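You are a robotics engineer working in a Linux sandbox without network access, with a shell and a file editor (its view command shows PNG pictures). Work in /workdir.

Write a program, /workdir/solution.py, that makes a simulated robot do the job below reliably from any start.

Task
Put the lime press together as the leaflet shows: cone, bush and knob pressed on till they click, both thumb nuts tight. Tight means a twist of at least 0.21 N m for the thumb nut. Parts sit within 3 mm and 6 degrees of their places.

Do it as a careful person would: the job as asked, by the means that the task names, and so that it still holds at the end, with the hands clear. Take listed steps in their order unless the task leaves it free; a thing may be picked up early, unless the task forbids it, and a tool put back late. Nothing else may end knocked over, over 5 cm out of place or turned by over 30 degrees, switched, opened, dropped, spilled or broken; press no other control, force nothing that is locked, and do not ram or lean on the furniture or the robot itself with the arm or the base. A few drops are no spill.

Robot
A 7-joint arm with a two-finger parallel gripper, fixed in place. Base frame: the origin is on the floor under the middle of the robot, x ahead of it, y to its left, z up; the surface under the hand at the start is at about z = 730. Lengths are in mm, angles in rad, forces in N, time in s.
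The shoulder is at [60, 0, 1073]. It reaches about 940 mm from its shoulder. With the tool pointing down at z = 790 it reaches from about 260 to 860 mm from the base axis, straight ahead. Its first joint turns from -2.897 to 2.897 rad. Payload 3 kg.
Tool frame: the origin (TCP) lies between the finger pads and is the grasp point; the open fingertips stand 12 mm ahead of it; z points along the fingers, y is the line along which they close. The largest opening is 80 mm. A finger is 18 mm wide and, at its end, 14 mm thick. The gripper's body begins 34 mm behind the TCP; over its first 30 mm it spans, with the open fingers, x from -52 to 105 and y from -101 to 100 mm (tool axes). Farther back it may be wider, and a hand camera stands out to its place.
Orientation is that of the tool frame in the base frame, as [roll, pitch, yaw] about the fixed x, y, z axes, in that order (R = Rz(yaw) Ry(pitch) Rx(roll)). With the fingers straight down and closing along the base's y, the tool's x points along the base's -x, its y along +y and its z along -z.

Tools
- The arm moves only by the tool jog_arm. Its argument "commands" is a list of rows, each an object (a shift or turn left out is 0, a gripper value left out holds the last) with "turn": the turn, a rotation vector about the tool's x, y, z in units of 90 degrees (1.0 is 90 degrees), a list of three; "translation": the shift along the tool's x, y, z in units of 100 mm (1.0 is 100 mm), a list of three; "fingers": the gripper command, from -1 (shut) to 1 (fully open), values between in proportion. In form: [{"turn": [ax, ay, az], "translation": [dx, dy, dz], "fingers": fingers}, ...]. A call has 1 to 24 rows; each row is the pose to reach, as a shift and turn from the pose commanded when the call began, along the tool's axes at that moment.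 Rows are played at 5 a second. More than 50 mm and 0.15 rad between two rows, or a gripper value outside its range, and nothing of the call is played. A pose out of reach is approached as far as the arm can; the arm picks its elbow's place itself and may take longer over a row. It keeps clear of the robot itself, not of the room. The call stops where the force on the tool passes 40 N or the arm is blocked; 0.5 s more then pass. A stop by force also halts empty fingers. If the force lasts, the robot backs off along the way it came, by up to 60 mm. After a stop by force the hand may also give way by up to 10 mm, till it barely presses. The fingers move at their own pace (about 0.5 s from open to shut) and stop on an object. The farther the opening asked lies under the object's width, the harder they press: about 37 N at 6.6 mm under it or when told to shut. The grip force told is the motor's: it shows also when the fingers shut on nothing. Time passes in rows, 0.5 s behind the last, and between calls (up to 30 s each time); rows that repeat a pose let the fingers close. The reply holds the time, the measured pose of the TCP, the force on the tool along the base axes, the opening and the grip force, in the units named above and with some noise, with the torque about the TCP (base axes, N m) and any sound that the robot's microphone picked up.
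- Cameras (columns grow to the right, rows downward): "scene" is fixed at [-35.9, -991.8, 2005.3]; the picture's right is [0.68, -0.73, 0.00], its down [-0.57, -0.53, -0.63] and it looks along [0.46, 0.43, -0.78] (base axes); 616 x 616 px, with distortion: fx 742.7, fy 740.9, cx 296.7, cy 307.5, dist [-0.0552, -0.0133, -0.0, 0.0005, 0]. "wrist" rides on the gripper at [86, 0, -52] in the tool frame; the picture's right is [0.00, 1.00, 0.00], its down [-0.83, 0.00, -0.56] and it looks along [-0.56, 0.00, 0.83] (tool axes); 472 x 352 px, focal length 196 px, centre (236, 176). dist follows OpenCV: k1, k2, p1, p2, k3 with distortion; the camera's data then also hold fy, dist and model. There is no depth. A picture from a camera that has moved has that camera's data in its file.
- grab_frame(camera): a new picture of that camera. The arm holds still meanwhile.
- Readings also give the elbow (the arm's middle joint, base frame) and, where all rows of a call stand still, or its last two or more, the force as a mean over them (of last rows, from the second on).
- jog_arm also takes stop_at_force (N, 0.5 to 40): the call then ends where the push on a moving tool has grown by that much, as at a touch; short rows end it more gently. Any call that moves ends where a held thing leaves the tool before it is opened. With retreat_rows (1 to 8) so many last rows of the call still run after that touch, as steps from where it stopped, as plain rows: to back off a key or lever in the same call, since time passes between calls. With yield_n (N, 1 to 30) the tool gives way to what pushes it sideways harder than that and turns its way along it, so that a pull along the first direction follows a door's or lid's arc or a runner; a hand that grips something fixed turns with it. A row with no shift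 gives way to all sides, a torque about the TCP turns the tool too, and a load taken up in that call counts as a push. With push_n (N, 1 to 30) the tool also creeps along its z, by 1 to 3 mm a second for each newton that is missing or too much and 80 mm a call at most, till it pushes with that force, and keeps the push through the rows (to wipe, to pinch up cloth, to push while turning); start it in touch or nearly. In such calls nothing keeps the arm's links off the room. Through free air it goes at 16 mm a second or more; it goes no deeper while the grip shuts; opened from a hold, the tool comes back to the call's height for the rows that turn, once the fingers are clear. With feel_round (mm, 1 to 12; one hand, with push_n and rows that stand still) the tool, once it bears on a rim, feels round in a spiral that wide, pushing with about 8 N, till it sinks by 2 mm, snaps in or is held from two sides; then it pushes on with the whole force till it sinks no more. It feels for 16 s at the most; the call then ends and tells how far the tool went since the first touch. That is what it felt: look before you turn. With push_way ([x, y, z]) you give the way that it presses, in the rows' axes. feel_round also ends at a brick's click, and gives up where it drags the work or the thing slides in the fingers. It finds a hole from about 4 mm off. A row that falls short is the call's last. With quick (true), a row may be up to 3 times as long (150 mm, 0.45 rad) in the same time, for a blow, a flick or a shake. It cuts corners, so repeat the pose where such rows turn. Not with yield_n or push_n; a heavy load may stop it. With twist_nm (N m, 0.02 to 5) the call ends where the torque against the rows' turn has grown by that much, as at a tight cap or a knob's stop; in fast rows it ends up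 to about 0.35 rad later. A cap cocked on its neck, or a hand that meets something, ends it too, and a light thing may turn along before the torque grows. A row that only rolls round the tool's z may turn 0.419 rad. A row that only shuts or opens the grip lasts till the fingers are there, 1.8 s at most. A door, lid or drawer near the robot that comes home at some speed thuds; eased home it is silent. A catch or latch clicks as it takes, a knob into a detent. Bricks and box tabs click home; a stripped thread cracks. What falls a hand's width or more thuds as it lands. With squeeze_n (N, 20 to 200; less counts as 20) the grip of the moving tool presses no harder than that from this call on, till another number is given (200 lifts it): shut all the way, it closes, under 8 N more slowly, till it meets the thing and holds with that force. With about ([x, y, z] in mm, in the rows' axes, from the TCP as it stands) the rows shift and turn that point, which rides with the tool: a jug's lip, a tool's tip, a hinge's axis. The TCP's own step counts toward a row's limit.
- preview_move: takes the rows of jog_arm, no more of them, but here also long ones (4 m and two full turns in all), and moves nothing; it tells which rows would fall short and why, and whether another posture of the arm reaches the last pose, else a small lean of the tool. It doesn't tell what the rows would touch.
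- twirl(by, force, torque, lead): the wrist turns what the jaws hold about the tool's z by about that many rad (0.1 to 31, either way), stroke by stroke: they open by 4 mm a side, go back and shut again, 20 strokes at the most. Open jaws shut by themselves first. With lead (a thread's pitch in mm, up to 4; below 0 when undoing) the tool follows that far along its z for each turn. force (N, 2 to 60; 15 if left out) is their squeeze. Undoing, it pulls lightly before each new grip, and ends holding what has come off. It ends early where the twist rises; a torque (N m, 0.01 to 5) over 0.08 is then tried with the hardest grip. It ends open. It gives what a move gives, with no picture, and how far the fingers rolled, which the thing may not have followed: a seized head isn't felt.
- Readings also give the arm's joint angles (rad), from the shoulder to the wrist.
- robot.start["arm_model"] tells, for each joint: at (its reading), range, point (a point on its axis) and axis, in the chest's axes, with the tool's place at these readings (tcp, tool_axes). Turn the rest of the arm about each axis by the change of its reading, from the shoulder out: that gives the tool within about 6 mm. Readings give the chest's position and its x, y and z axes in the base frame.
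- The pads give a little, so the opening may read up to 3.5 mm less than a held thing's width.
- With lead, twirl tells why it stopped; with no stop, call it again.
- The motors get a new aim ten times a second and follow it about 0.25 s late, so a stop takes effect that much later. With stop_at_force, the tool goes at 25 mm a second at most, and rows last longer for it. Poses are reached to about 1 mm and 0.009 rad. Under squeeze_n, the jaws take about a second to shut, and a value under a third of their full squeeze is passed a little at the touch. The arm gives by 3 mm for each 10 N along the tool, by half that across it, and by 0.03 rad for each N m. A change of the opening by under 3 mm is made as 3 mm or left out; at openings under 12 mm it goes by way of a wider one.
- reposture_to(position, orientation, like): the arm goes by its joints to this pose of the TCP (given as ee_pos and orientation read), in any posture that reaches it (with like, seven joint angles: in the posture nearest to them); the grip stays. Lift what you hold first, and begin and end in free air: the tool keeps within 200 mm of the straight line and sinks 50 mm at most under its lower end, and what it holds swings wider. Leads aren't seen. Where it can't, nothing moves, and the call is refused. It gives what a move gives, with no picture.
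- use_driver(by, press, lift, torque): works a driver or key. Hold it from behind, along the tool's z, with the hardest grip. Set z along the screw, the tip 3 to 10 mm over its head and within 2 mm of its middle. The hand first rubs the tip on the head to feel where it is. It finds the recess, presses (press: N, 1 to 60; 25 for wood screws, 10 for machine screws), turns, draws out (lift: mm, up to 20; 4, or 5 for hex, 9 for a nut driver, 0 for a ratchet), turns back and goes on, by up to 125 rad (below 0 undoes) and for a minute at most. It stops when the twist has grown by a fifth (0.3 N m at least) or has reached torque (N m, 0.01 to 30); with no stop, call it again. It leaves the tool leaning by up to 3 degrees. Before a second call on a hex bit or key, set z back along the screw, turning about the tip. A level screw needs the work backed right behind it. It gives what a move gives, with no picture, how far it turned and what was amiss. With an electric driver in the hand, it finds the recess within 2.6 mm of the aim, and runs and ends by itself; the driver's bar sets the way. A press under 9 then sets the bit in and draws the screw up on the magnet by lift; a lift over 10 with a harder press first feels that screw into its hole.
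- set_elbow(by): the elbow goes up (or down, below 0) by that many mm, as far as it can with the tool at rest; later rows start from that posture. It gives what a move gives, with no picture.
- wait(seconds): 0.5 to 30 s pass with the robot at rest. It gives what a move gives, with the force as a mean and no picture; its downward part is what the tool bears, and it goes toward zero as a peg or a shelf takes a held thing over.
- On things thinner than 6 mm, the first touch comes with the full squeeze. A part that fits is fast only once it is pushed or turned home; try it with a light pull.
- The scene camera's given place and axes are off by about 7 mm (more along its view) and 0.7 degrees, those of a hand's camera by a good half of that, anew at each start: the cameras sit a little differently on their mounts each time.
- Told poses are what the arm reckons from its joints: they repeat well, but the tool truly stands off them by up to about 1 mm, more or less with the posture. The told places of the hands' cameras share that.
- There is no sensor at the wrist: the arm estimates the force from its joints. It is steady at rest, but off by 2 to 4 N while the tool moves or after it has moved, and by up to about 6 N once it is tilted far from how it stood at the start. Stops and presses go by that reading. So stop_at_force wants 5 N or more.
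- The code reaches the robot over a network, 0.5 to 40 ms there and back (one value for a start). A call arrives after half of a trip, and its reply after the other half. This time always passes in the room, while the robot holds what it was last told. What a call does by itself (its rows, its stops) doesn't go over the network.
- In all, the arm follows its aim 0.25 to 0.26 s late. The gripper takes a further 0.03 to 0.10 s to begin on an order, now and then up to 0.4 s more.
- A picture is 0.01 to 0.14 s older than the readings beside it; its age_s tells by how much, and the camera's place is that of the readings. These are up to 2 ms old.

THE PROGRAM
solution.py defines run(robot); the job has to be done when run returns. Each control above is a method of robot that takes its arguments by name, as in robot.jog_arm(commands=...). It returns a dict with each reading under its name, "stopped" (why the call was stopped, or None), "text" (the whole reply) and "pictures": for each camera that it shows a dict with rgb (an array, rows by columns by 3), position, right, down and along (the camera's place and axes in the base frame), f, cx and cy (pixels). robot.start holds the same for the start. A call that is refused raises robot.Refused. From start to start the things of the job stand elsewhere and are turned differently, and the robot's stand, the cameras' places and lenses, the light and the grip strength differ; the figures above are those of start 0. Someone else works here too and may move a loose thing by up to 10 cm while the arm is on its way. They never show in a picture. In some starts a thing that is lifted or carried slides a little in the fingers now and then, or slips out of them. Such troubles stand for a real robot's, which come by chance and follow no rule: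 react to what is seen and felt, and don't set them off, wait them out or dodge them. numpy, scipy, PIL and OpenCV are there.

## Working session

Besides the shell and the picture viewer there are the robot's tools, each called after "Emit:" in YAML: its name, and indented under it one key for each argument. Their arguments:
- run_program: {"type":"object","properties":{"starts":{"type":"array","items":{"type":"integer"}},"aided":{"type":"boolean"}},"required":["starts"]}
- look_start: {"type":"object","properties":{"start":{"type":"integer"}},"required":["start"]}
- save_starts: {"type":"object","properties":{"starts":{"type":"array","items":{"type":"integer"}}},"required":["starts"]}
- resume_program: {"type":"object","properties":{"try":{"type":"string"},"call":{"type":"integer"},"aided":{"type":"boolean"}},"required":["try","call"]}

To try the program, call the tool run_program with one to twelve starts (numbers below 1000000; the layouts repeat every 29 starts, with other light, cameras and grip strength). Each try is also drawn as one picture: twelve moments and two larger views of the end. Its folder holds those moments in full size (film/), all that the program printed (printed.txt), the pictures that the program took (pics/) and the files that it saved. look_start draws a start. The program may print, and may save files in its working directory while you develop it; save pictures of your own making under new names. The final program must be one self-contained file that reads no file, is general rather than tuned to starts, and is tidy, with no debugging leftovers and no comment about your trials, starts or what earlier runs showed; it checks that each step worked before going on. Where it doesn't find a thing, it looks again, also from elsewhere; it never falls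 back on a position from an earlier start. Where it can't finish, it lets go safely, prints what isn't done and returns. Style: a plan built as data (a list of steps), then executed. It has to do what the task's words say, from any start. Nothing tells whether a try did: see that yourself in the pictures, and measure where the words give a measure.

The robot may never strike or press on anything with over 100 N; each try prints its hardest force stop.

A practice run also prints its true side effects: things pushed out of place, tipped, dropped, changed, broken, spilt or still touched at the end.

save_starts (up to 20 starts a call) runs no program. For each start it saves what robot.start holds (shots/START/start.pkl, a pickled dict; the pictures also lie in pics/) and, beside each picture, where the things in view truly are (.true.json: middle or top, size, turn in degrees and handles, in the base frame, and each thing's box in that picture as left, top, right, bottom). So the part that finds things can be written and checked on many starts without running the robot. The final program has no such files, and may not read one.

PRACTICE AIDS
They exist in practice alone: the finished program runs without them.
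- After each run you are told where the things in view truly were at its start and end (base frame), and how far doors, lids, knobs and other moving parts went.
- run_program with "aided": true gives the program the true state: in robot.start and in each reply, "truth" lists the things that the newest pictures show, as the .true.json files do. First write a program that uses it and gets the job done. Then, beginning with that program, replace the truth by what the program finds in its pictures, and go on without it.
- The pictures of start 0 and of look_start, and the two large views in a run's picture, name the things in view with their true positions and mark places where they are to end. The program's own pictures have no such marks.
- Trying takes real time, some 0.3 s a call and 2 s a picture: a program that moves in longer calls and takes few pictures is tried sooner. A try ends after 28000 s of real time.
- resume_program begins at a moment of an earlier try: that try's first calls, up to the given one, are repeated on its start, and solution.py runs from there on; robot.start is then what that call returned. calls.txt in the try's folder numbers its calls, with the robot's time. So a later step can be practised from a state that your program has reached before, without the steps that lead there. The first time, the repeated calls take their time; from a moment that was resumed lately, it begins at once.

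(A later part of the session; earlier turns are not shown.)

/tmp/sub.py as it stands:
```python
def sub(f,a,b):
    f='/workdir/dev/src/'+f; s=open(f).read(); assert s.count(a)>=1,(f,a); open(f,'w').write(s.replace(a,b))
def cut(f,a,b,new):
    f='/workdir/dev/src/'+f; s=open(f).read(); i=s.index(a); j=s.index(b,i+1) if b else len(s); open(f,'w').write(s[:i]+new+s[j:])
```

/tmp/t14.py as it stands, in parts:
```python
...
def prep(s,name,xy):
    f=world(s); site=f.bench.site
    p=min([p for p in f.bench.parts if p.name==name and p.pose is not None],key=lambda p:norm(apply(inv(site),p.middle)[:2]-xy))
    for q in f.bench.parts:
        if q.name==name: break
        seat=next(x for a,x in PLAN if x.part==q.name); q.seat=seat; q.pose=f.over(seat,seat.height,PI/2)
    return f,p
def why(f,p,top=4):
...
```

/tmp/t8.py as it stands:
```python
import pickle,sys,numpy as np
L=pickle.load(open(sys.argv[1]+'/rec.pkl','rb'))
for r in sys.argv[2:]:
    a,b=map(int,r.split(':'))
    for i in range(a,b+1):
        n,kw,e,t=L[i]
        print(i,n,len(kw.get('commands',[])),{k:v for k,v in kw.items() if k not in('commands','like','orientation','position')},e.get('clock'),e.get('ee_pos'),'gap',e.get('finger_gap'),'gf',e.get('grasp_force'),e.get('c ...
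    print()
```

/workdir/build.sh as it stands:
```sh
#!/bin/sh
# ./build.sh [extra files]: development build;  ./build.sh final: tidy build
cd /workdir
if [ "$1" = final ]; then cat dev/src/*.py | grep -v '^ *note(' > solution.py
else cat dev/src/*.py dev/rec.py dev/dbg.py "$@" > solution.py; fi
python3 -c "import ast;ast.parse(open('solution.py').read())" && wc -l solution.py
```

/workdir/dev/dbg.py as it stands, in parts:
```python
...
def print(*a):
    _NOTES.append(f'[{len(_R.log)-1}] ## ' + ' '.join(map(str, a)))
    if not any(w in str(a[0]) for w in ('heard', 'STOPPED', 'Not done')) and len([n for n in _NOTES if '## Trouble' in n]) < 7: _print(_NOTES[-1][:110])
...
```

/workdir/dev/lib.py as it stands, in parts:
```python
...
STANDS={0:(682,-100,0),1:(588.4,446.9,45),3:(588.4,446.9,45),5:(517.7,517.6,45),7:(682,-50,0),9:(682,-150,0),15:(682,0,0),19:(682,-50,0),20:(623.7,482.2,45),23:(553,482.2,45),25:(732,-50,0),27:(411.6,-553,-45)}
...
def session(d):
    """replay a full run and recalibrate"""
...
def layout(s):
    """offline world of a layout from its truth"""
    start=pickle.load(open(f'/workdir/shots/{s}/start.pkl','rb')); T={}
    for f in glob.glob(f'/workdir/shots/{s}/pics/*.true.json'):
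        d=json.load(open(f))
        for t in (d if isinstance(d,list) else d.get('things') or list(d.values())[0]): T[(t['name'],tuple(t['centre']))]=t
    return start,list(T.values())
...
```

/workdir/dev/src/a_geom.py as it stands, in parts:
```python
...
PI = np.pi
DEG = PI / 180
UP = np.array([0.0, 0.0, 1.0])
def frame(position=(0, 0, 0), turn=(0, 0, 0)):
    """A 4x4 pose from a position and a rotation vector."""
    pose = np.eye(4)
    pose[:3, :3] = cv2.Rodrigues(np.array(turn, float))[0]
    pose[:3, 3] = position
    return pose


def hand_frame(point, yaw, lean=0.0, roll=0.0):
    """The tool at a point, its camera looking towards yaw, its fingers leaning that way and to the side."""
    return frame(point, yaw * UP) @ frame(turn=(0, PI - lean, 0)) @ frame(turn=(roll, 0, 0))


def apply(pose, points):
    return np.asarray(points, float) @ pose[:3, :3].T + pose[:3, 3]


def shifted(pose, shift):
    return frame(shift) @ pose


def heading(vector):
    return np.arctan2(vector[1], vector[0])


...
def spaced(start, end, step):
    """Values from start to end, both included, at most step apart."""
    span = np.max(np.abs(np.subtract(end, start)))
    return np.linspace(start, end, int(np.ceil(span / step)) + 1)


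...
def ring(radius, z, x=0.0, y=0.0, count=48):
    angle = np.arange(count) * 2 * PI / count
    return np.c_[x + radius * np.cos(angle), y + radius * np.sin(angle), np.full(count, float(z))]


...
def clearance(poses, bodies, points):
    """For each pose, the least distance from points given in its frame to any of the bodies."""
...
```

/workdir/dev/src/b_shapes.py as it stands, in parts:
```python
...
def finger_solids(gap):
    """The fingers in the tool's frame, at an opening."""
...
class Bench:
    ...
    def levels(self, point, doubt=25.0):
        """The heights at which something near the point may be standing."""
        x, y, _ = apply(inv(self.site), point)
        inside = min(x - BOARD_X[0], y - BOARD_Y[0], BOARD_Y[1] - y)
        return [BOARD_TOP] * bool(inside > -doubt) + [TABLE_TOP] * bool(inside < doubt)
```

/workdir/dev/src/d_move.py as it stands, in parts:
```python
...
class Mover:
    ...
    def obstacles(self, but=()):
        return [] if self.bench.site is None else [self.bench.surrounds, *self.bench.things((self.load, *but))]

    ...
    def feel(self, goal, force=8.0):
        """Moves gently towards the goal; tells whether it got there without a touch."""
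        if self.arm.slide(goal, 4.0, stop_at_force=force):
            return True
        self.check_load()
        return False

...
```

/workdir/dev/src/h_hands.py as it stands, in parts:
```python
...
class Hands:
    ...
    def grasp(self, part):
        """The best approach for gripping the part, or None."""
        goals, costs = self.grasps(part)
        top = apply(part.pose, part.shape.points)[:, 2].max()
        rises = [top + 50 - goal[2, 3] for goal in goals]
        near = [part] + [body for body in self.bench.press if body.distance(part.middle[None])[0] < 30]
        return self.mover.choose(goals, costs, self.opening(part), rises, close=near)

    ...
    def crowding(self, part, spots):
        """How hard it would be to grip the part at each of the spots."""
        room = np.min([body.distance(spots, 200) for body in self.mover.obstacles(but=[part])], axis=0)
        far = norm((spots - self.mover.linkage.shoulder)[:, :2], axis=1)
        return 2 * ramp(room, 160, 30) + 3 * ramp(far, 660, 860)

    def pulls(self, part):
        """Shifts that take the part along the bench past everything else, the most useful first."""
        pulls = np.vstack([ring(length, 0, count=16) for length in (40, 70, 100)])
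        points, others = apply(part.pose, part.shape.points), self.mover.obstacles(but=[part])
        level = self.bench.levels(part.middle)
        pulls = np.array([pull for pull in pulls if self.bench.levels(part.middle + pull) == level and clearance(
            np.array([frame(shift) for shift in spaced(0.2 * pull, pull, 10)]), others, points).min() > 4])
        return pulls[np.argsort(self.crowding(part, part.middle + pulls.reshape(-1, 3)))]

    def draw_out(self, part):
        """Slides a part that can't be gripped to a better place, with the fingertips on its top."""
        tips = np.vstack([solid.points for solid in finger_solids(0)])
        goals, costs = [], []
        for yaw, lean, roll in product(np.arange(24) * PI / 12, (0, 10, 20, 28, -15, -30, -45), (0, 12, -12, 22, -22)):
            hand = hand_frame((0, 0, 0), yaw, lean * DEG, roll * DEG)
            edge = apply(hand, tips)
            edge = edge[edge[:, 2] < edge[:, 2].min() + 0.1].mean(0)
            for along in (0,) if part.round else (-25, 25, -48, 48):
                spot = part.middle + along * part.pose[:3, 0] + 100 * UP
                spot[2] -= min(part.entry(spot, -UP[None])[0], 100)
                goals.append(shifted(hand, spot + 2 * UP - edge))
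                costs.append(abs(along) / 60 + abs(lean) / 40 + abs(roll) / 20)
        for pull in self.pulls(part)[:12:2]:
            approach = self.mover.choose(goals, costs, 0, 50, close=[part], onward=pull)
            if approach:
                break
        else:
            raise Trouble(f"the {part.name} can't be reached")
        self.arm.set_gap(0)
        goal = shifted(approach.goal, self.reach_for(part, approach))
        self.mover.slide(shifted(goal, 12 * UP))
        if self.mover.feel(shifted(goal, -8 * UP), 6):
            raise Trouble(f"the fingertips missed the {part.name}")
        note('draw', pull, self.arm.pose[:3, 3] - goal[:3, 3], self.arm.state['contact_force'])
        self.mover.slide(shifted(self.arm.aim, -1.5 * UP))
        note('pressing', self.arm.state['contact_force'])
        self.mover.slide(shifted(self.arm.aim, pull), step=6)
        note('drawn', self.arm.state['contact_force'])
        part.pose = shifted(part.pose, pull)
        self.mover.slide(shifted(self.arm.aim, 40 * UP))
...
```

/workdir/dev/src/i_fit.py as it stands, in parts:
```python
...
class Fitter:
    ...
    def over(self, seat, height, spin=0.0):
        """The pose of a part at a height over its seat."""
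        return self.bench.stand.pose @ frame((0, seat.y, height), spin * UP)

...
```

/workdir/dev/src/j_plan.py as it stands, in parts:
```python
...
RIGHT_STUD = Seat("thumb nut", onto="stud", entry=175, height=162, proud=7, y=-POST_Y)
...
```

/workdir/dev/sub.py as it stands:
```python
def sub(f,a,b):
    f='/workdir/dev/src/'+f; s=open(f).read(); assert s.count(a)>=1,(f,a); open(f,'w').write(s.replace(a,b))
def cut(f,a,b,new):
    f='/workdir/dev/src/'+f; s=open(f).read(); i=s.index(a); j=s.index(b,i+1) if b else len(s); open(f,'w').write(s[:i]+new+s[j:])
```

```bash
cd /workdir; python3 - <<'E'
exec(open('dev/sub.py').read())
cut('h_hands.py','    def pulls(self','    def draw_out(self','''    def pulls(self, part):
        """Shifts that take the part along the bench past everything else, the most useful first."""
        start, level = part.pose, self.bench.levels(part.middle)
        points, others = apply(start, part.shape.points), self.mover.obstacles(but=[part])
        options = []
        for pull in np.vstack([ring(length, 0, count=16) for length in (40, 80, 120)]):
            way = np.array([frame(shift) for shift in spaced(0.2 * pull, pull, 10)])
            if self.bench.levels(part.middle + pull) == level and clearance(way, others, points).min() > 4:
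                options.append([self.crowding(part, [part.middle + pull])[0], pull])
        options = sorted(options, key=lambda option: option[0])[:12]
        for option in options:
            part.pose = shifted(start, option[1])
            approach = self.grasp(part)
            option[0] += min(approach.cost, 4) if approach else 5
        part.pose = start
        return [pull for _, pull in sorted(options, key=lambda option: option[0])]

''')
sub('h_hands.py','self.pulls(part)[:12:2]','self.pulls(part)')
sub('h_hands.py','''        """How hard it would be to grip the part at each of the spots."""
''','''        """Roughly how hard it would be to grip the part at each of the spots."""
        spots = np.array(spots)
''')
E
cat >> dev/lib.py <<'E'
STANDS.update({8:(659.1,376.2,45),11:(682,100,0),16:(623.7,482.2,45),18:(517.7,517.6,45),22:(682,-50,0)})
E
cat runs/020_start8/notes.txt | head -20; grep -h "line up\|track" runs/020_start8/notes.txt | head; python3 - <<'E'
exec(open('/workdir/dev/lib.py').read())
L,eye,pic,site=session('runs/020_start8'); print(site[:3,3],heading(site[:3,0])/DEG)
for s in (11,16,18,22):
    st,T=layout(s); print(s,[(t['name'],t['centre']) for t in T])
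E
```

```text
[25] find cross bar 0.82 False
[25] find sieve 0.74 False
[25] find cone 0.89 False
[25] find knob 0.81 False
[25] find bush 0.81 False
[25] find plunger 0.83 False
[25] find cup 0.66 False
[25] find thumb nut 0.64 False
[25] find thumb nut 0.58 False
[29] inspect cross bar 0.73 [849. 243. 748.] t0
[34] inspect cross bar 0.72 [848.  243.2 749.1] t0
[34] review thumb nut 0.23
[39] inspect cross bar 0.74 [848.8 243.1 748.2] t0
[44] inspect cross bar 0.72 [848.1 243.1 749.1] t0
[44] review thumb nut 0.22
[49] inspect cross bar 0.72 [848.  242.8 748.7] t0
[54] inspect cross bar 0.73 [848.6 243.2 748.1] t0
[54] review thumb nut 0.23
[55] ## cross bar ["13.2:pick the cross bar can't be reached", "17:pick the cross bar can't be reached", "13.2:pick the cross bar can't be reached", "17:pick the cross bar can't be reached", "13.2:pick the cross bar can't be reached", "17:pick the cross bar can't be reached"]
[60] inspect cone 0.86 [252.8 566.8 761.1] t0
[588.08 446.9  742.  ] 45.02022341778051
11 [('steel juice cup', [790.0, 152.0, 772.0]), ('pip sieve', [562.0, 312.0, 754.0]), ('plunger', [761.0, 304.0, 804.0]), ('cross bar', [685.0, -341.0, 748.0]), ('ribbed cone', [511.0, 59.0, 760.0]), ('guide bush', [540.0, -298.0, 752.0]), ('thumb nut', [576.0, 16.0, 750.0]), ('thumb nut', [816.0, -329.0, 750.0]), ('push knob', [528.0, -365.0, 757.0])]
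16 [('steel juice cup', [514.0, 660.0, 772.0]), ('plunger', [329.0, 790.0, 804.0]), ('cross bar', [743.0, 415.0, 748.0]), ('ribbed cone', [385.0, 454.0, 760.0]), ('guide bush', [698.0, 122.0, 752.0]), ('thumb nut', [628.0, 156.0, 750.0]), ('thumb nut', [698.0, 347.0, 750.0]), ('push knob', [716.0, 185.0, 757.0])]
18 [('steel juice cup', [363.0, 668.0, 772.0]), ('pip sieve', [325.0, 480.0, 754.0]), ('plunger', [288.0, 767.0, 804.0]), ('cross bar', [782.0, 386.0, 748.0]), ('guide bush', [610.0, 211.0, 752.0]), ('thumb nut', [545.0, 285.0, 750.0]), ('thumb nut', [618.0, 365.0, 750.0]), ('push knob', [675.0, 184.0, 757.0])]
22 [('steel juice cup', [761.0, 116.0, 772.0]), ('pip sieve', [553.0, 34.0, 754.0]), ('plunger', [769.0, 286.0, 804.0]), ('cross bar', [716.0, -396.0, 748.0]), ('ribbed cone', [573.0, 194.0, 760.0]), ('guide bush', [624.0, -243.0, 752.0]), ('thumb nut', [566.0, -48.0, 750.0]), ('thumb nut', [801.0, -225.0, 750.0]), ('push knob', [546.0, -311.0, 757.0])]
```

```bash
cd /workdir; sed -i 's/^STANDS.update({8:.*/STANDS.update({8:(588.4,446.9,45)})/' dev/lib.py; export OMP_NUM_THREADS=1; python3 /tmp/t13.py 2 20 21 7 8; ./build.sh
```

```text
1611 solution.pyTraceback (most recent call last):
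  File "/tmp/t13.py", line 21, in <module>
    try: f.hands.draw_out(p)
         ~~~~~~~~~~~~~~~~^^^
  File "/workdir/dev/src/h_hands.py", line 111, in draw_out
    for pull in self.pulls(part):
                ~~~~~~~~~~^^^^^^
  File "/workdir/dev/src/h_hands.py", line 93, in pulls
    approach = self.grasp(part)
  File "/workdir/dev/src/h_hands.py", line 48, in grasp
    return self.mover.choose(goals, costs, self.opening(part), rises, close=near)
           ~~~~~~~~~~~~~~~~~^^^^^^^^^^^^^^^^^^^^^^^^^^^^^^^^^^^^^^^^^^^^^^^^^^^^^
  File "/tmp/t13.py", line 19, in spy
    if r: got.append((r,k['onward'])); raise Stop
                        ~^^^^^^^^^^
KeyError: 'onward'
```

Emit:
run_program:
  starts: [2,5]
  aided: true

```text
start 2: the program ran to its end; ended at 1038 s after 417 calls; force stops 0; side effects: none; picture: runs/026_start2/film.png
truly, at the start (base frame, mm): steel juice cup middle [844.0, 380.0, 772.0], turned -162.0 degrees; pip sieve middle [691.0, 423.0, 754.0], turned -32.0 degrees; plunger middle [826.0, 92.0, 804.0], turned -6.0 degrees; cross bar middle [799.0, -281.0, 748.0], turned 72.0 degrees; ribbed cone middle [650.0, 239.0, 760.0], turned -141.0 degrees; guide bush middle [594.0, -206.0, 752.0], turned -111.0 degrees; thumb nut middle [689.0, -133.0, 750.0], turned -101.0 degrees; thumb nut middle [860.0, -72.0, 750.0], turned 80.0 degrees; push knob middle [644.0, -339.0, 757.0], turned 158.0 degrees; press stand middle [732.0, 50.0, 829.0], turned -90.0 degrees; white board middle [712.0, 50.0, 742.0], turned -90.0 degrees
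truly, at the end (base frame, mm): steel juice cup middle [732.0, 49.0, 786.0], turned 107.0 degrees; pip sieve middle [731.0, 49.0, 820.0], turned -17.0 degrees; plunger middle [732.0, 49.0, 884.0], turned -4.0 degrees; cross bar middle [733.0, 49.0, 898.0], turned 90.0 degrees; guide bush middle [733.0, 49.0, 905.0], turned -50.0 degrees; thumb nut middle [732.0, -19.0, 912.0], turned -131.0 degrees; thumb nut middle [860.0, -72.0, 750.0], turned 80.0 degrees; push knob middle [644.0, -339.0, 757.0], turned 158.0 degrees
[303] ## Trouble: the thumb nut can't be reached
[317] ## Trouble: the thumb nut can't be reached
[331] ## Trouble: the thumb nut can't be reached
[345] ## Trouble: the thumb nut can't be reached
[359] ## Trouble: the thumb nut can't be reached
[373] ## Trouble: the thumb nut can't be reached

start 5: the program ran to its end; ended at 929 s after 401 calls; force stops 0; side effects: none; picture: runs/026_start5/film.png
truly, at the start (base frame, mm): steel juice cup middle [367.0, 690.0, 772.0], turned 122.0 degrees; pip sieve middle [209.0, 752.0, 754.0], turned -89.0 degrees; plunger middle [383.0, 810.0, 804.0], turned -153.0 degrees; cross bar middle [688.0, 516.0, 748.0], turned -53.0 degrees; ribbed cone middle [241.0, 576.0, 760.0], turned -99.0 degrees; guide bush middle [430.0, 433.0, 752.0], turned 148.0 degrees; thumb nut middle [580.0, 207.0, 750.0], turned -157.0 degrees; thumb nut middle [655.0, 400.0, 750.0], turned 173.0 degrees; push knob middle [496.0, 380.0, 757.0], turned 43.0 degrees
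truly, at the end (base frame, mm): steel juice cup middle [518.0, 517.0, 786.0], turned 93.0 degrees; pip sieve middle [517.0, 517.0, 820.0], turned -119.0 degrees; plunger middle [517.0, 518.0, 884.0], turned -179.0 degrees; cross bar middle [517.0, 518.0, 898.0], turned -45.0 degrees; guide bush middle [517.0, 518.0, 905.0], turned -92.0 degrees; thumb nut middle [469.0, 566.0, 912.0], turned -139.0 degrees; thumb nut middle [565.0, 470.0, 912.0], turned 91.0 degrees; push knob middle [517.0, 518.0, 952.0], turned 41.0 degrees
[401] ## The lime press is put together.
```

```bash
cd /workdir; cat runs/026_start2/notes.txt | cut -c1-220; echo; cat runs/026_start5/notes.txt | cut -c1-220
```

```text
[3] bench 0.8
[27] find cross bar 0.85 [ 798.9 -281.7  747.5] t0 (true [799.0, -281.0, 748.0] t0)
[27] find sieve 0.59 [690.9 424.4 752.5] t0 (true [691.0, 423.0, 754.0] t0)
[27] find cone 0.86 [650.1 239.5 760.4] t0 (true [650.0, 239.0, 760.0] t0)
[27] find knob 0.8 [ 644.  -339.5  756.9] t0 (true [644.0, -339.0, 757.0] t0)
[27] find bush 0.89 [ 594.  -206.2  752.2] t0 (true [594.0, -206.0, 752.0] t0)
[27] find plunger 0.75 [825.9  91.9 804.2] t0 (true [826.0, 92.0, 804.0] t0)
[27] find cup 0.78 [843.8 380.3 771.8] t0 (true [844.0, 380.0, 772.0] t0)
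[27] find thumb nut 0.66 [ 688.8 -133.1  750. ] t0 (true [689.0, -133.0, 750.0] t0)
[27] find thumb nut 0.64 [859.7 -72.  750.7] t0 (true [860.0, -72.0, 750.0] t0)
[33] inspect cup 0.79 [844.2 379.7 771.5] t0 (true [844.0, 380.0, 772.0] t0)
[37] hover 0.74 [0.12 0.26 0.  ] cost 2.38 lean 28
[40] gap 57.6
[43] stage [582.03 350.67 787.83] cost 1.8 tilt 0
[54] inspect cup 0.85 [582.2 349.9 771.9] t0 (true [583.0, 350.0, 772.0] t0)
[57] hover 0.72 [-0.22 -0.16  0.  ] cost 0.08 lean 0
[60] gap 57.6
[65] line up 60 drop 0 cost 0.06
[70] insert [0. 0.] short by -0.2 [-1.0, 1.3, 0.2]
[78] sits cup [0.71 0.73] [-0.46 -0.33  0.  ] [-0.68 -0.31  0.29] [731.3  49.4 786.3] t0 (true [732.0, 50.0, 786.0] t0)
[82] inspect sieve 0.83 [690.7 422.7 754.4] t0 (true [691.0, 423.0, 754.0] t0)
[85] hover 0.87 [0.33 0.35 0.  ] cost 0.08 lean 0
[88] gap 56.4
[92] line up 60 drop 0 cost 0.21
[93] mate 0.7 [-0.41 -0.74]
[95] mate 0.56 [-0.28 -0.83]
[97] insert [-1.1  -2.01] short by 0.8 [-0.2, -1.5, 0.2]
[103] sits sieve [0.82 0.84] [-0.79 -1.31  0.  ] [-0.81 -1.33  0.24] [731.   48.5 820.2] t2 (true [731.0, 49.0, 820.0] t0)
[110] inspect cone 0.84 [649.9 238.7 760.8] t0 (true [650.0, 239.0, 760.0] t0)
[113] hover 0.84 [-0.29  0.38  0.  ] cost 0.08 lean 0
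[116] gap 34.7
[121] line up 75 drop 6 cost 2.6
[122] mate 0.72 [0.01 0.22]
[124] mate 0.85 [-0.27  0.03]
[126] insert [-1.08 -1.31] short by -0.3 [-1.1, 0.3, -1.9]
[132] sits cone [0.68 0.81] [-1.28 -0.97  0.  ] [-1.09 -1.09  1.63] [730.8  48.8 843.4] t3 (true [731.0, 49.0, 841.0] t0)
[134] hover 0.57 [-0.85 -0.33  0.  ] cost 0.35 lean 0
[139] ##   [139] heard snap in jog_arm
[139] pressed 869.6 [-5.9, 0.4, 14.4] True
[144] sits cone [0.65 0.72] [-1.02 -0.91  0.  ] [-1.38 -0.97  1.83] [730.6  48.8 842.6] t3 (true [731.0, 49.0, 840.0] t0)
[144] after True
[148] inspect plunger 0.78 [825.4  91.7 804.9] t0 (true [826.0, 92.0, 804.0] t0)
[151] hover 0.76 [0.64 0.86 0.  ] cost 0.05 lean 0
[154] gap 9.4
[159] line up 15 drop 0 cost 0.02
[160] mate 0.87 [-0.17 -0.37]
[163] insert [-1.19 -1.27] short by 0.5 [-1.0, 1.2, -2.6]
[170] sits plunger [0.76 0.77] [ 0.36 -0.07  0.  ] [ 0.32 -0.11 -0.  ] [732.2  49.7 884.5] t0 (true [733.0, 50.0, 884.0] t0)
[174] inspect cross bar 0.83 [ 798.9 -281.3  748.9] t0 (true [799.0, -281.0, 748.0] t0)
[177] hover 0.59 [0.09 0.19 0.  ] cost 3.39 lean 7
[180] gap 31.6
[183] stage [582.09 320.56 756.46] cost 1.32 tilt 0
[193] inspect cross bar 0.8 [581.8 320.7 749. ] t0 (true [582.0, 321.0, 748.0] t0)
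[196] hover 0.81 [-0.74  0.19  0.  ] cost 0.09 lean 0
[199] gap 31.6
[204] line up 90 drop 9 cost 3.19
[212] insert [0. 0.] short by 0.1 [-0.7, -0.9, -3.3]
[218] sits cross bar [0.68 0.69] [-0.03  0.71  0.  ] [-0.15  0.69  0.37] [732.   50.5 898.4] t0 (true [732.0, 51.0, 898.0] t0)
[222] inspect bush 0.95 [ 593.8 -206.4  753.5] t0 (true [594.0, -206.0, 752.0] t0)
[225] hover 0.94 [-0.07  0.34  0.  ] cost 0.08 lean 0
[228] gap 26.5
[233] line up 90 drop 0 cost 0.6
[234] mate 0.85 [ 0.11 -0.27]
[237] insert [ 0.45 -0.32] short by 0.9 [-0.9, 1.4, 0.9]
[244] sits bush [0.48 0.58] [ 0.35 -0.27  0.  ] [ 0.02 -0.35  1.48] [732.   49.6 907. ] t0 (true [732.0, 50.0, 906.0] t0)
[246] hover 0.58 [-0.16 -1.18  0.  ] cost 0.42 lean 0
[253] ##   [253] heard snap in jog_arm
[253] pressed 926.4 [-7.1, 0.9, 22.0] True
[259] sits bush [0.63 0.55] [ 0.71 -0.09  0.  ] [ 0.54 -0.01  1.18] [732.8  49.9 905.7] t1 (true [733.0, 50.0, 905.0] t0)
[259] after True
[263] inspect thumb nut 0.75 [ 688.7 -133.6  751.6] t0 (true [689.0, -133.0, 750.0] t0)
[266] hover 0.74 [-0.01 -0.    0.  ] cost 0.08 lean 0
[269] gap 28.6
[274] line up 90 drop 0 cost 2.12
[275] mate 0.82 [-0.06 -0.28]
[277] insert [-0.08 -0.3 ] short by 1.7 [1.2, -1.3, 2.3]
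[283] sits thumb nut [0.58 0.65] [ 0.47 -0.03  0.  ] [ 0.24 -0.1   1.05] [732.2 -18.3 920.6] t1 (true [732.0, -18.0, 920.0] t0)
[285] hover 0.72 [ 0.21 -0.73  0.  ] cost 0.2 lean 0
[290] twirl [732.2 -18.1 922.9] None 12.008 [-1.3, 2.0, -0.5]
[291] twirl [731.8 -18.  921.5] None 12.008 [-1.4, 0.0, -2.6]
[292] twirl [732.  -17.7 919. ] None 12.008 [-2.0, -0.5, -1.0]
[293] twirl [731.6 -18.8 918.6] the twist at the wrist rose to the torque asked for 5.219 [-0.9, -0.8, -1.1]
[299] sits thumb nut [0.52 0.55] [ 0.26 -0.29  0.  ] [ 0.46 -0.1   0.45] [731.9 -18.7 912.9] t3 (true [732.0, -19.0, 912.0] t0)
[303] inspect thumb nut 0.53 [859.7 -72.5 751.2] t0 (true [860.0, -72.0, 750.0] t0)
[303] ## Trouble: the thumb nut can't be reached
[313] stock 0.69 0.68 [0.16 0.02]
[317] inspect thumb nut 0.55 [860.2 -72.1 750.7] t0 (true [860.0, -72.0, 750.0] t0)
[317] ## Trouble: the thumb nut can't be reached
[327] stock 0.68 0.68 [ 0.04 -0.34]
[331] inspect thumb nut 0.53 [859.9 -72.4 751.4] t0 (true [860.0, -72.0, 750.0] t0)
[331] ## Trouble: the thumb nut can't be reached
[341] stock 0.68 0.67 [ 0.28 -0.34]
[345] inspect thumb nut 0.54 [859.9 -72.4 751. ] t0 (true [860.0, -72.0, 750.0] t0)
[345] ## Trouble: the thumb nut can't be reached
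[355] stock 0.65 0.68 [0.65 0.14]
[359] inspect thumb nut 0.52 [859.7 -72.5 750.9] t0 (true [860.0, -72.0, 750.0] t0)
[359] ## Trouble: the thumb nut can't be reached
[369] stock 0.69 0.68 [ 0.2  -0.38]
[373] inspect thumb nut 0.55 [859.9 -72.1 751. ] t0 (true [860.0, -72.0, 750.0] t0)
[373] ## Trouble: the thumb nut can't be reached
[383] stock 0.69 0.68 [ 0.07 -0.35]
[387] inspect thumb nut 0.52 [859.7 -72.6 751.1] t0 (true [860.0, -72.0, 750.0] t0)
[387] ## Trouble: the thumb nut can't be reached
[397] stock 0.67 0.67 [0.07 0.24]
[401] inspect thumb nut 0.49 [859.9 -73.5 752.2] t0 (true [860.0, -72.0, 750.0] t0)
[404] hover 0.34 [-1.84  0.44  0.  ] cost 3.41 lean 29
[407] ## Trouble: the fingertips missed the thumb nut
[416] stock 0.7 0.69 [ 0.23 -0.24]
[417] ## Not done: place the thumb nut
[417] ## Not done: tighten the thumb nut
[417] ## Not done: place the knob
[417] ## Not done: press the knob
cpu 485 pics 125 calls 418

[3] bench 0.58
[27] find cross bar 0.84 [688.  514.8 748.5] t0 (true [688.0, 516.0, 748.0] t0)
[27] find sieve 0.62 [208.9 752.6 752.6] t0 (true [209.0, 752.0, 754.0] t0)
[27] find cone 0.88 [240.9 576.1 760.5] t0 (true [241.0, 576.0, 760.0] t0)
[27] find knob 0.75 [495.6 379.2 756.8] t0 (true [496.0, 380.0, 757.0] t0)
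[27] find bush 0.91 [429.9 432.2 752.6] t0 (true [430.0, 433.0, 752.0] t0)
[27] find plunger 0.73 [383.2 809.4 804.8] t0 (true [383.0, 810.0, 804.0] t0)
[27] find cup 0.78 [367.  688.7 771.4] t0 (true [367.0, 690.0, 772.0] t0)
[27] find thumb nut 0.73 [654.9 399.6 750.2] t0 (true [655.0, 400.0, 750.0] t0)
[27] find thumb nut 0.66 [580.  205.5 750.5] t0 (true [580.0, 207.0, 750.0] t0)
[31] inspect cup 0.82 [367.  689.  771.8] t0 (true [367.0, 690.0, 772.0] t0)
[34] hover 0.74 [ 0.11 -0.21  0.  ] cost 0.09 lean 0
[37] gap 56.9
[42] line up 60 drop 0 cost 0.03
[43] grip [0.22 0.15 0.21 0.22 0.29 0.62] [-0.24 -0.3  45.97  0.23] [-5.63 -0.56 70.6  -6.65]
[47] insert [0. 0.] short by 1.1 [-0.4, 0.1, 0.8]
[56] sits cup [0.73 0.67] [-0.61 -1.35  0.  ] [-1.18 -2.52 -0.58] [516.6 515.  785.4] t2 (true [517.0, 517.0, 786.0] t0)
[61] inspect sieve 0.8 [209.3 752.1 754.4] t0 (true [209.0, 752.0, 754.0] t0)
[64] hover 0.8 [-0.15  0.07  0.  ] cost 0.09 lean 0
[67] gap 57.2
[71] line up 60 drop 0 cost 0.22
[72] mate 0.73 [ 0.61 -0.52]
[74] mate 0.54 [ 0.74 -0.42]
[76] insert [ 0.35 -2.51] short by 1.4 [1.4, 0.2, 0.9]
[86] sits sieve [0.76 0.8 ] [-0.53 -1.84  0.  ] [-0.61 -1.95  0.75] [516.8 515.5 820.8] t2 (true [517.0, 516.0, 820.0] t0)
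[92] inspect cone 0.82 [241.2 576.1 761. ] t0 (true [241.0, 576.0, 760.0] t0)
[95] hover 0.76 [ 0.11 -0.11  0.  ] cost 0.08 lean 0
[98] gap 34.6
[103] line up 75 drop 5 cost 2.37
[104] mate 0.81 [ 0.06 -0.01]
[106] mate 0.8 [0.01 0.08]
[108] insert [-0.51 -1.77] short by 0.0 [0.0, -0.5, 2.0]
[114] sits cone [0.68 0.77] [-0.71 -1.74  0.  ] [-0.43 -1.61  1.5 ] [517.1 515.6 843.2] t3 (true [517.0, 516.0, 841.0] t0)
[116] hover 0.54 [-0.31 -0.03  0.  ] cost 0.36 lean 0
[122] ##   [122] heard snap in jog_arm
[122] pressed 870.6 [-1.6, -3.0, 18.9] True
[127] sits cone [0.68 0.71] [-0.43 -1.29  0.  ] [-0.5  -0.95  1.66] [517.2 516.4 842.4] t5 (true [517.0, 517.0, 840.0] t0)
[127] after True
[132] inspect plunger 0.8 [383.2 810.1 805.2] t0 (true [383.0, 811.0, 804.0] t0)
[135] hover 0.74 [-0.4  -0.32  0.  ] cost 2.26 lean 28
[138] gap 9.4
[141] grip [0.39 0.34 0.38 0.46 0.67 0.67 0.67] [48.72 -0.46 91.75 28.02] [ 58.87  -0.43 112.66  26.39]
[141] stage [243.49 625.43 869.59] cost 0.49 tilt 0
[150] inspect plunger 0.88 [242.1 623.3 804.7] t0 (true [242.0, 624.0, 804.0] t0)
[153] hover 0.77 [0.7  0.04 0.  ] cost 0.01 lean 0
[156] gap 9.4
[161] line up 90 drop 0 cost 0.01
[162] mate 0.92 [ 0.1  -0.19]
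[165] insert [-0.34 -1.48] short by 0.9 [-0.4, 0.2, 0.8]
[172] sits plunger [0.7  0.65] [-0.82  0.02  0.  ] [-2.02  0.01  0.33] [515.8 517.3 884.8] t2 (true [517.0, 518.0, 884.0] t0)
[176] inspect cross bar 0.91 [688.  514.8 748.4] t0 (true [688.0, 516.0, 748.0] t0)
[179] hover 0.9 [-0.03  0.57  0.  ] cost 2.25 lean 16
[182] draw [-15.31 -36.96   0.  ] [ 0.04  0.41 -1.97] [-0.9, -1.7, 1.5]
[183] pressing [-1.0, -1.6, 3.2]
[184] drawn [-0.8, 1.0, 5.2]
[193] inspect cross bar 0.91 [679.6 482.2 748.6] t0 (true [679.0, 483.0, 748.0] t0)
[198] hover 0.8 [-0.04 -0.05  0.  ] cost 1.53 lean 12
[201] draw [  45.92 -110.87    0.  ] [ 0.83  0.84 -2.08] [-1.3, -1.3, 2.1]
[202] pressing [-2.3, -1.6, 5.3]
[203] drawn [-1.9, -0.2, 4.9]
[208] inspect cross bar 0.8 [725.7 372.2 749. ] t0 (true [726.0, 373.0, 748.0] t0)
[212] hover 0.78 [-0.17  0.58  0.  ] cost 0.08 lean 0
[215] gap 31.7
[220] line up 90 drop 10 cost 3.47
[228] insert [0. 0.] short by -0.3 [0.0, 0.6, -1.5]
[235] sits cross bar [0.75 0.77] [-0.68 -0.33  0.  ] [-0.75 -0.48  0.74] [516.9 516.7 898.7] t0 (true [517.0, 517.0, 898.0] t0)
[240] inspect bush 0.93 [429.8 432.3 753.3] t0 (true [430.0, 433.0, 752.0] t0)
[243] hover 0.92 [0.14 0.09 0.  ] cost 0.08 lean 0
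[246] gap 26.6
[251] line up 90 drop 0 cost 0.63
[252] mate 0.78 [0.21 0.38]
[255] insert [-0.89  0.31] short by 1.0 [-0.6, -0.9, 1.2]
[262] sits bush [0.51 0.57] [-0.43 -0.17  0.  ] [-0.62 -0.27  1.11] [517.1 517.1 906.6] t1 (true [517.0, 518.0, 906.0] t0)
[264] hover 0.51 [-1.13  0.61  0.  ] cost 0.42 lean 0
[271] ##   [271] heard snap in jog_arm
[271] pressed 927.9 [-3.1, -4.5, 22.8] True
[277] sits bush [0.62 0.57] [-0.53  0.16  0.  ] [-0.49 -0.02  1.05] [517.2 517.3 905.6] t1 (true [517.0, 518.0, 905.0] t0)
[277] after True
[284] inspect thumb nut 0.83 [654.8 399.8 750.8] t0 (true [655.0, 400.0, 750.0] t0)
[288] hover 0.61 [ 0.13 -0.03  0.  ] cost 0.23 lean 0
[291] gap 29.0
[296] line up -90 drop 0 cost 2.16
[297] mate 0.88 [ 0.04 -0.  ]
[299] insert [0.05 0.  ] short by 1.9 [-1.6, 1.4, 4.7]
[305] sits thumb nut [0.64 0.68] [0.02 0.03 0.  ] [-0.24 -0.15  1.06] [565.8 468.8 920.6] t1 (true [566.0, 470.0, 920.0] t0)
[307] hover 0.72 [-0.27  0.94  0.  ] cost 0.21 lean 0
[312] twirl [566.1 469.4 923.9] None 12.008 [1.0, 1.3, 0.1]
[313] twirl [566.2 469.  922.2] None 12.008 [-1.0, 0.3, 0.0]
[314] twirl [565.3 468.9 920.6] None 12.008 [2.5, 1.9, 0.0]
[315] twirl [565.6 469.7 921.1] the twist at the wrist rose to the torque asked for 2.391 [1.6, -0.1, 0.6]
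[321] sits thumb nut [0.58 0.59] [-0.19 -0.16  0.  ] [-0.17 -0.17  0.42] [566.  468.5 912.9] t1 (true [566.0, 469.0, 912.0] t0)
[325] inspect thumb nut 0.77 [579.9 205.7 751.3] t0 (true [580.0, 207.0, 750.0] t0)
[328] hover 0.78 [-0.09 -0.06  0.  ] cost 0.07 lean 0
[331] gap 29.0
[336] line up 90 drop 0 cost 2.15
[337] mate 0.88 [ 0.15 -0.04]
[339] insert [ 0.13 -0.06] short by 1.8 [4.7, 0.7, 2.9]
[345] sits thumb nut [0.74 0.79] [-0.63  0.11  0.  ] [-0.35 -0.03  0.92] [469.9 564.9 920.4] t0 (true [470.0, 566.0, 920.0] t0)
[347] hover 0.65 [-0.34 -0.85  0.  ] cost 0.21 lean 0
[352] twirl [470.  565.6 923.6] None 12.008 [0.3, 1.7, 1.3]
[353] twirl [469.4 565.9 921.9] None 12.008 [0.8, 2.8, 0.5]
[354] twirl [470.2 564.9 920.1] None 12.008 [1.6, -1.0, 0.1]
[355] twirl [469.7 565.4 919.6] the twist at the wrist rose to the torque asked for 1.92 [-0.8, 0.0, 0.8]
[361] sits thumb nut [0.7  0.75] [-0.64 -0.32  0.  ] [-0.76 -0.18  0.41] [469.2 565.3 912.9] t3 (true [469.0, 566.0, 912.0] t0)
[367] inspect knob 0.81 [495.8 379.5 757.3] t0 (true [496.0, 380.0, 757.0] t0)
[370] hover 0.73 [ 0.14 -0.07  0.  ] cost 0.09 lean 0
[373] gap 36.5
[378] line up -15 drop 0 cost 0.47
[379] mate 0.64 [ 0.24 -0.22]
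[381] insert [-0.8   0.11] short by 0.4 [0.2, -0.1, -0.1]
[387] sits knob [0.82 0.83] [-0.97 -0.03  0.  ] [-0.92  0.01 -0.44] [516.7 517.3 953.6] t1 (true [516.0, 518.0, 954.0] t0)
[389] hover 0.86 [-0.2  -0.06  0.  ] cost 0.42 lean 0
[395] ##   [395] heard snap in jog_arm
[395] pressed 980.5 [-3.0, -2.4, 20.8] True
[400] sits knob [0.84 0.85] [-0.74  0.18  0.  ] [-0.94  0.1   0.38] [516.7 517.  952.9] t2 (true [517.0, 518.0, 952.0] t0)
[400] after True
[401] ## The lime press is put together.
cpu 125 pics 105 calls 402
```

```bash
cd /workdir; python3 /tmp/t8.py runs/026_start2 402:408; sed -i "s/if r: got.append((r,k\['onward'\])); raise Stop/if r and 'onward' in k: got.append((r,k['onward'])); raise Stop\n                return r/" /tmp/t13.py
cat > /tmp/t17.py <<'E'
__name__='x'
exec(open('/tmp/t14.py').read())
f,p=prep(2,'thumb nut',(128,-122))
q=[q for q in f.bench.parts if q.name==p.name and q is not p][0]; q.seat=RIGHT_STUD; q.pose=f.over(RIGHT_STUD,162)
R=inv(f.bench.site)[:3,:3]
print((np.array(f.hands.pulls(p))@R.T).round()[:,:2].tolist())
tips = np.vstack([solid.points for solid in finger_solids(0)]); goals=[]
for yaw, lean, roll in product(np.arange(-6,7) * PI / 24, (5,10,15, 20, 24,28), (12, -12, 22, -22,30,-30)):
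    hand = hand_frame((0, 0, 0), yaw, lean * DEG, roll * DEG)
    edge = apply(hand, tips); edge = edge[edge[:, 2] < edge[:, 2].min() + 0.1].mean(0)
    goals.append(shifted(hand, p.middle+(8.5+12) * UP - edge))
f.hands.grasps=lambda p:(goals,0); f.hands.opening=lambda p:0
why(f,p,12)
E
OMP_NUM_THREADS=1 python3 /tmp/t17.py; python3 rec.py runs/026_start2 1.5 3 398:405
```

```text
402 jog_arm 1 {} 1005.2 [785.3, -202.4, 939.0] gap 0.0 gf 34.7 [-2.4, 1.4, -0.2]  
403 reposture_to 0 {} 1012.2 [862.7, -65.1, 831.5] gap 0.0 gf 34.7 [-4.0, -0.6, -1.0]  
404 grab_frame 0 {'camera': 'wrist'} None None gap None gf None None  
405 jog_arm 1 {} 1012.9 [861.6, -64.2, 831.3] gap 0.0 gf 34.7 [-2.8, -0.3, -0.5]  
406 jog_arm 2 {} 1014.0 [860.9, -64.1, 793.3] gap 0.0 gf 34.6 [-2.1, -1.4, -1.5]  
407 jog_arm 5 {'stop_at_force': 6} 1015.5 [861.3, -64.6, 774.7] gap 0.0 gf 34.2 [-1.8, -1.7, 1.1]  
408 jog_arm 8 {'stop_at_force': 15} 1017.6 [861.1, -64.1, 803.4] gap 0.0 gf 34.6 [-3.6, -1.9, -2.1]  

[[-111.0, -46.0], [-85.0, -85.0], [-46.0, -111.0], [-120.0, 0.0], [-74.0, -31.0], [-57.0, -57.0], [-80.0, 0.0], [-40.0, 0.0], [-37.0, -15.0], [-37.0, 15.0], [-28.0, 28.0], [-46.0, 111.0]]
1846 reachable
     (-0.45, 4, 20, 48, [('thumb nut7', np.float64(12.0)), ('back', np.float64(12.6)), ('thumb nut6', np.float64(16.4))])
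     (-0.9, 15, 28, 48, [('thumb nut7', np.float64(12.0)), ('back', np.float64(18.0)), ('cross bar4', np.float64(18.7))])
     (0.9, 13, 24, 48, [('thumb nut7', np.float64(12.0)), ('back', np.float64(12.7)), ('thumb nut6', np.float64(14.1))])
     (0, 4, 20, 48, [('thumb nut7', np.float64(12.0)), ('back', np.float64(12.6)), ('thumb nut6', np.float64(12.9))])
     (0, 15, 28, 48, [('thumb nut7', np.float64(12.0)), ('thumb nut6', np.float64(14.4)), ('back', np.float64(18.0))])
     (0.45, 13, 24, 48, [('thumb nut7', np.float64(12.0)), ('back', np.float64(12.7)), ('lip', np.float64(19.0))])
     (0.45, 15, 28, 48, [('thumb nut7', np.float64(12.0)), ('thumb nut6', np.float64(14.2)), ('back', np.float64(18.0))])
     (-0.9, 4, 20, 48, [('thumb nut7', np.float64(12.0)), ('back', np.float64(12.6)), ('thumb nut6', np.float64(18.0))])
     (-0.45, 13, 24, 48, [('thumb nut7', np.float64(12.0)), ('back', np.float64(12.7)), ('lip', np.float64(19.0))])
     (-0.45, 15, 28, 48, [('thumb nut7', np.float64(12.0)), ('back', np.float64(18.0)), ('thumb nut6', np.float64(18.4))])
     (-0.9, 13, 24, 48, [('thumb nut7', np.float64(12.0)), ('back', np.float64(12.7)), ('lip', np.float64(19.0))])
     (0, 13, 24, 48, [('thumb nut7', np.float64(12.0)), ('back', np.float64(12.7)), ('thumb nut6', np.float64(18.6))])
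```

View /workdir/v/a.png

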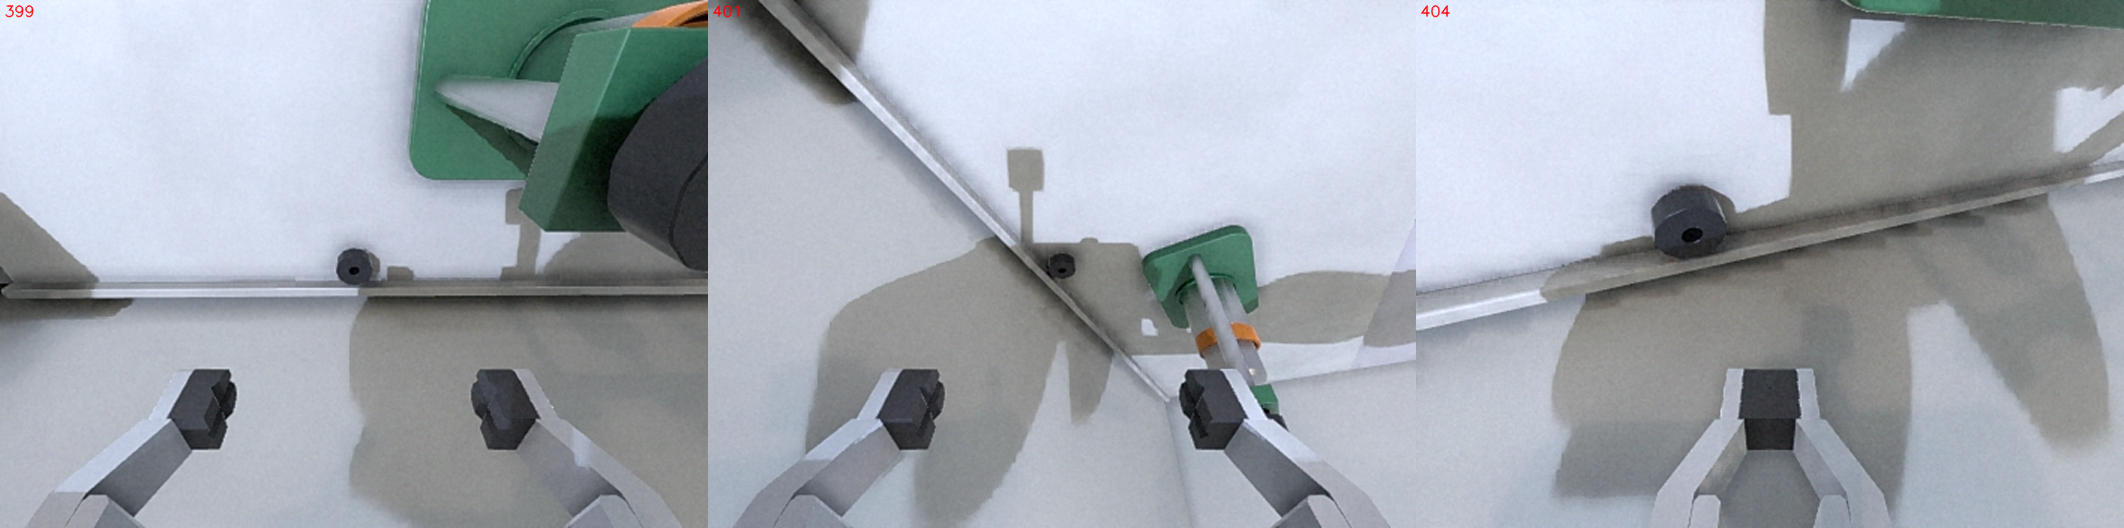

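```bash
cd /workdir; python3 - <<'E'
exec(open('dev/sub.py').read())
sub('h_hands.py','''        for yaw, lean, roll in product(np.arange(24) * PI / 12, (0, 10, 20, 28, -15, -30, -45), (0, 12, -12, 22, -22)):
''','''        for yaw, lean, roll in product(np.arange(24) * PI / 12, (-45, -30, -15, 0, 10, 20, 28), range(-30, 31, 10)):
''')
sub('h_hands.py','self.mover.feel(shifted(goal, -8 * UP), 6)','self.mover.feel(shifted(goal, -16 * UP), 6)')
E
export OMP_NUM_THREADS=1; python3 /tmp/t13.py 2 20 21 7 8 12 26; ./build.sh
```

```text
2:  cup [112. 330.] t0 c2.4 l28  cross bar [  67. -331.] t0 NONE DRAW c0.9 ->  cross bar [  -7. -300.] t0 c0.1 l0  thumb nut [ 128. -122.] t0 NONE DRAW c3.1 ->  thumb nut [  17. -168.] t0 c0.4 l0 [36s]
20:  cup [ 66. 378.] t0 c2.4 l28  cross bar [  70. -240.] t0 NONE DRAW c1.9 ->  cross bar [  70. -200.] t0 NONE DRAW c1.7 ->  cross bar [  33. -185.] t0 NONE DRAW c1.7 ->  cross bar [  70. -169.] t0 NONE DRAW c1.7 -> [46s]
21:  cross bar [  21. -399.] t0 NONE DRAW c1.6 ->  cross bar [ -25. -288.] t0 c1.0 l0 [6s]
7:  cross bar [  70. -240.] t0 NONE DRAW c1.0 ->  cross bar [  55. -203.] t0 c1.0 l0  bush [-218.  -39.] t90 c4.3 l21 [5s]
8:  cross bar [  40. -328.] t0 NONE DRAW c1.2 ->  cross bar [  40. -248.] t0 c0.1 l0  thumb nut [  29. -120.] t0 c2.7 l21 [7s]
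12:  cross bar [   3. -346.] t0 c5.1 l49  thumb nut [ 121. -133.] t0 NONE DRAW c2.7 ->  thumb nut [  10. -179.] t0 c0.4 l0 [32s]
26:  plunger [122. 281.] t0 c2.2 l14  thumb nut [ 134. -176.] t0 NONE DRAW c2.4 ->  thumb nut [  23. -222.] t0 c0.3 l0 [21s]
1611 solution.py
```

```bash
cd /workdir; cat > /tmp/t17.py <<'E'
__name__='x'
exec(open('/tmp/t14.py').read())
f,p=prep(20,'cross bar',(0,0)); site=f.bench.site
print(apply(inv(site),f.mover.linkage.shoulder).round(),[(q.name,apply(inv(site),q.middle).round()[:2].tolist()) for q in f.bench.parts if q.pose is not None and not q.seat])
for xy in ((70,-200),(33,-185),(40,-175)):
    p.pose=site@frame((*xy,0),PI/2*UP); print(xy,norm((p.middle-f.mover.linkage.shoulder)[:2])); why(f,p)
E
OMP_NUM_THREADS=1 python3 /tmp/t17.py
```

```text
[-740.   58.  331.] [('cross bar', [70.0, -240.0]), ('bush', [-42.0, -287.0]), ('thumb nut', [-73.0, -349.0]), ('thumb nut', [-18.0, -226.0]), ('knob', [-141.0, -220.0])]
(70, -200) 849.5565289791007
0 reachable
(33, -185) 809.7558310101846
208 reachable
     (0.9, -90, 21, 20, [('stand', np.float64(-3.9)), ('plunger3', np.float64(4.4)), ('ground', np.float64(5.8))])
     (0.9, 90, -21, 20, [('stand', np.float64(-4.0)), ('plunger3', np.float64(4.2)), ('ground', np.float64(5.8))])
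     (0.9, -90, 21, 17, [('stand', np.float64(-5.5)), ('ground', np.float64(2.8)), ('plunger3', np.float64(4.1))])
     (0.9, 90, -21, 17, [('stand', np.float64(-5.6)), ('ground', np.float64(2.8)), ('plunger3', np.float64(4.0))])
(40, -175) 813.5208826801738
76 reachable
     (0.45, -90, 28, 20, [('stand', np.float64(-24.0)), ('plunger3', np.float64(-11.6)), ('ground', np.float64(5.4))])
     (0.45, -270, -28, 20, [('stand', np.float64(-24.0)), ('plunger3', np.float64(-11.8)), ('ground', np.float64(5.4))])
     (0, -90, 28, 20, [('stand', np.float64(-25.9)), ('plunger3', np.float64(-17.8)), ('ground', np.float64(5.4))])
     (0, -270, -28, 20, [('stand', np.float64(-25.9)), ('plunger3', np.float64(-17.9)), ('ground', np.float64(5.4))])
```

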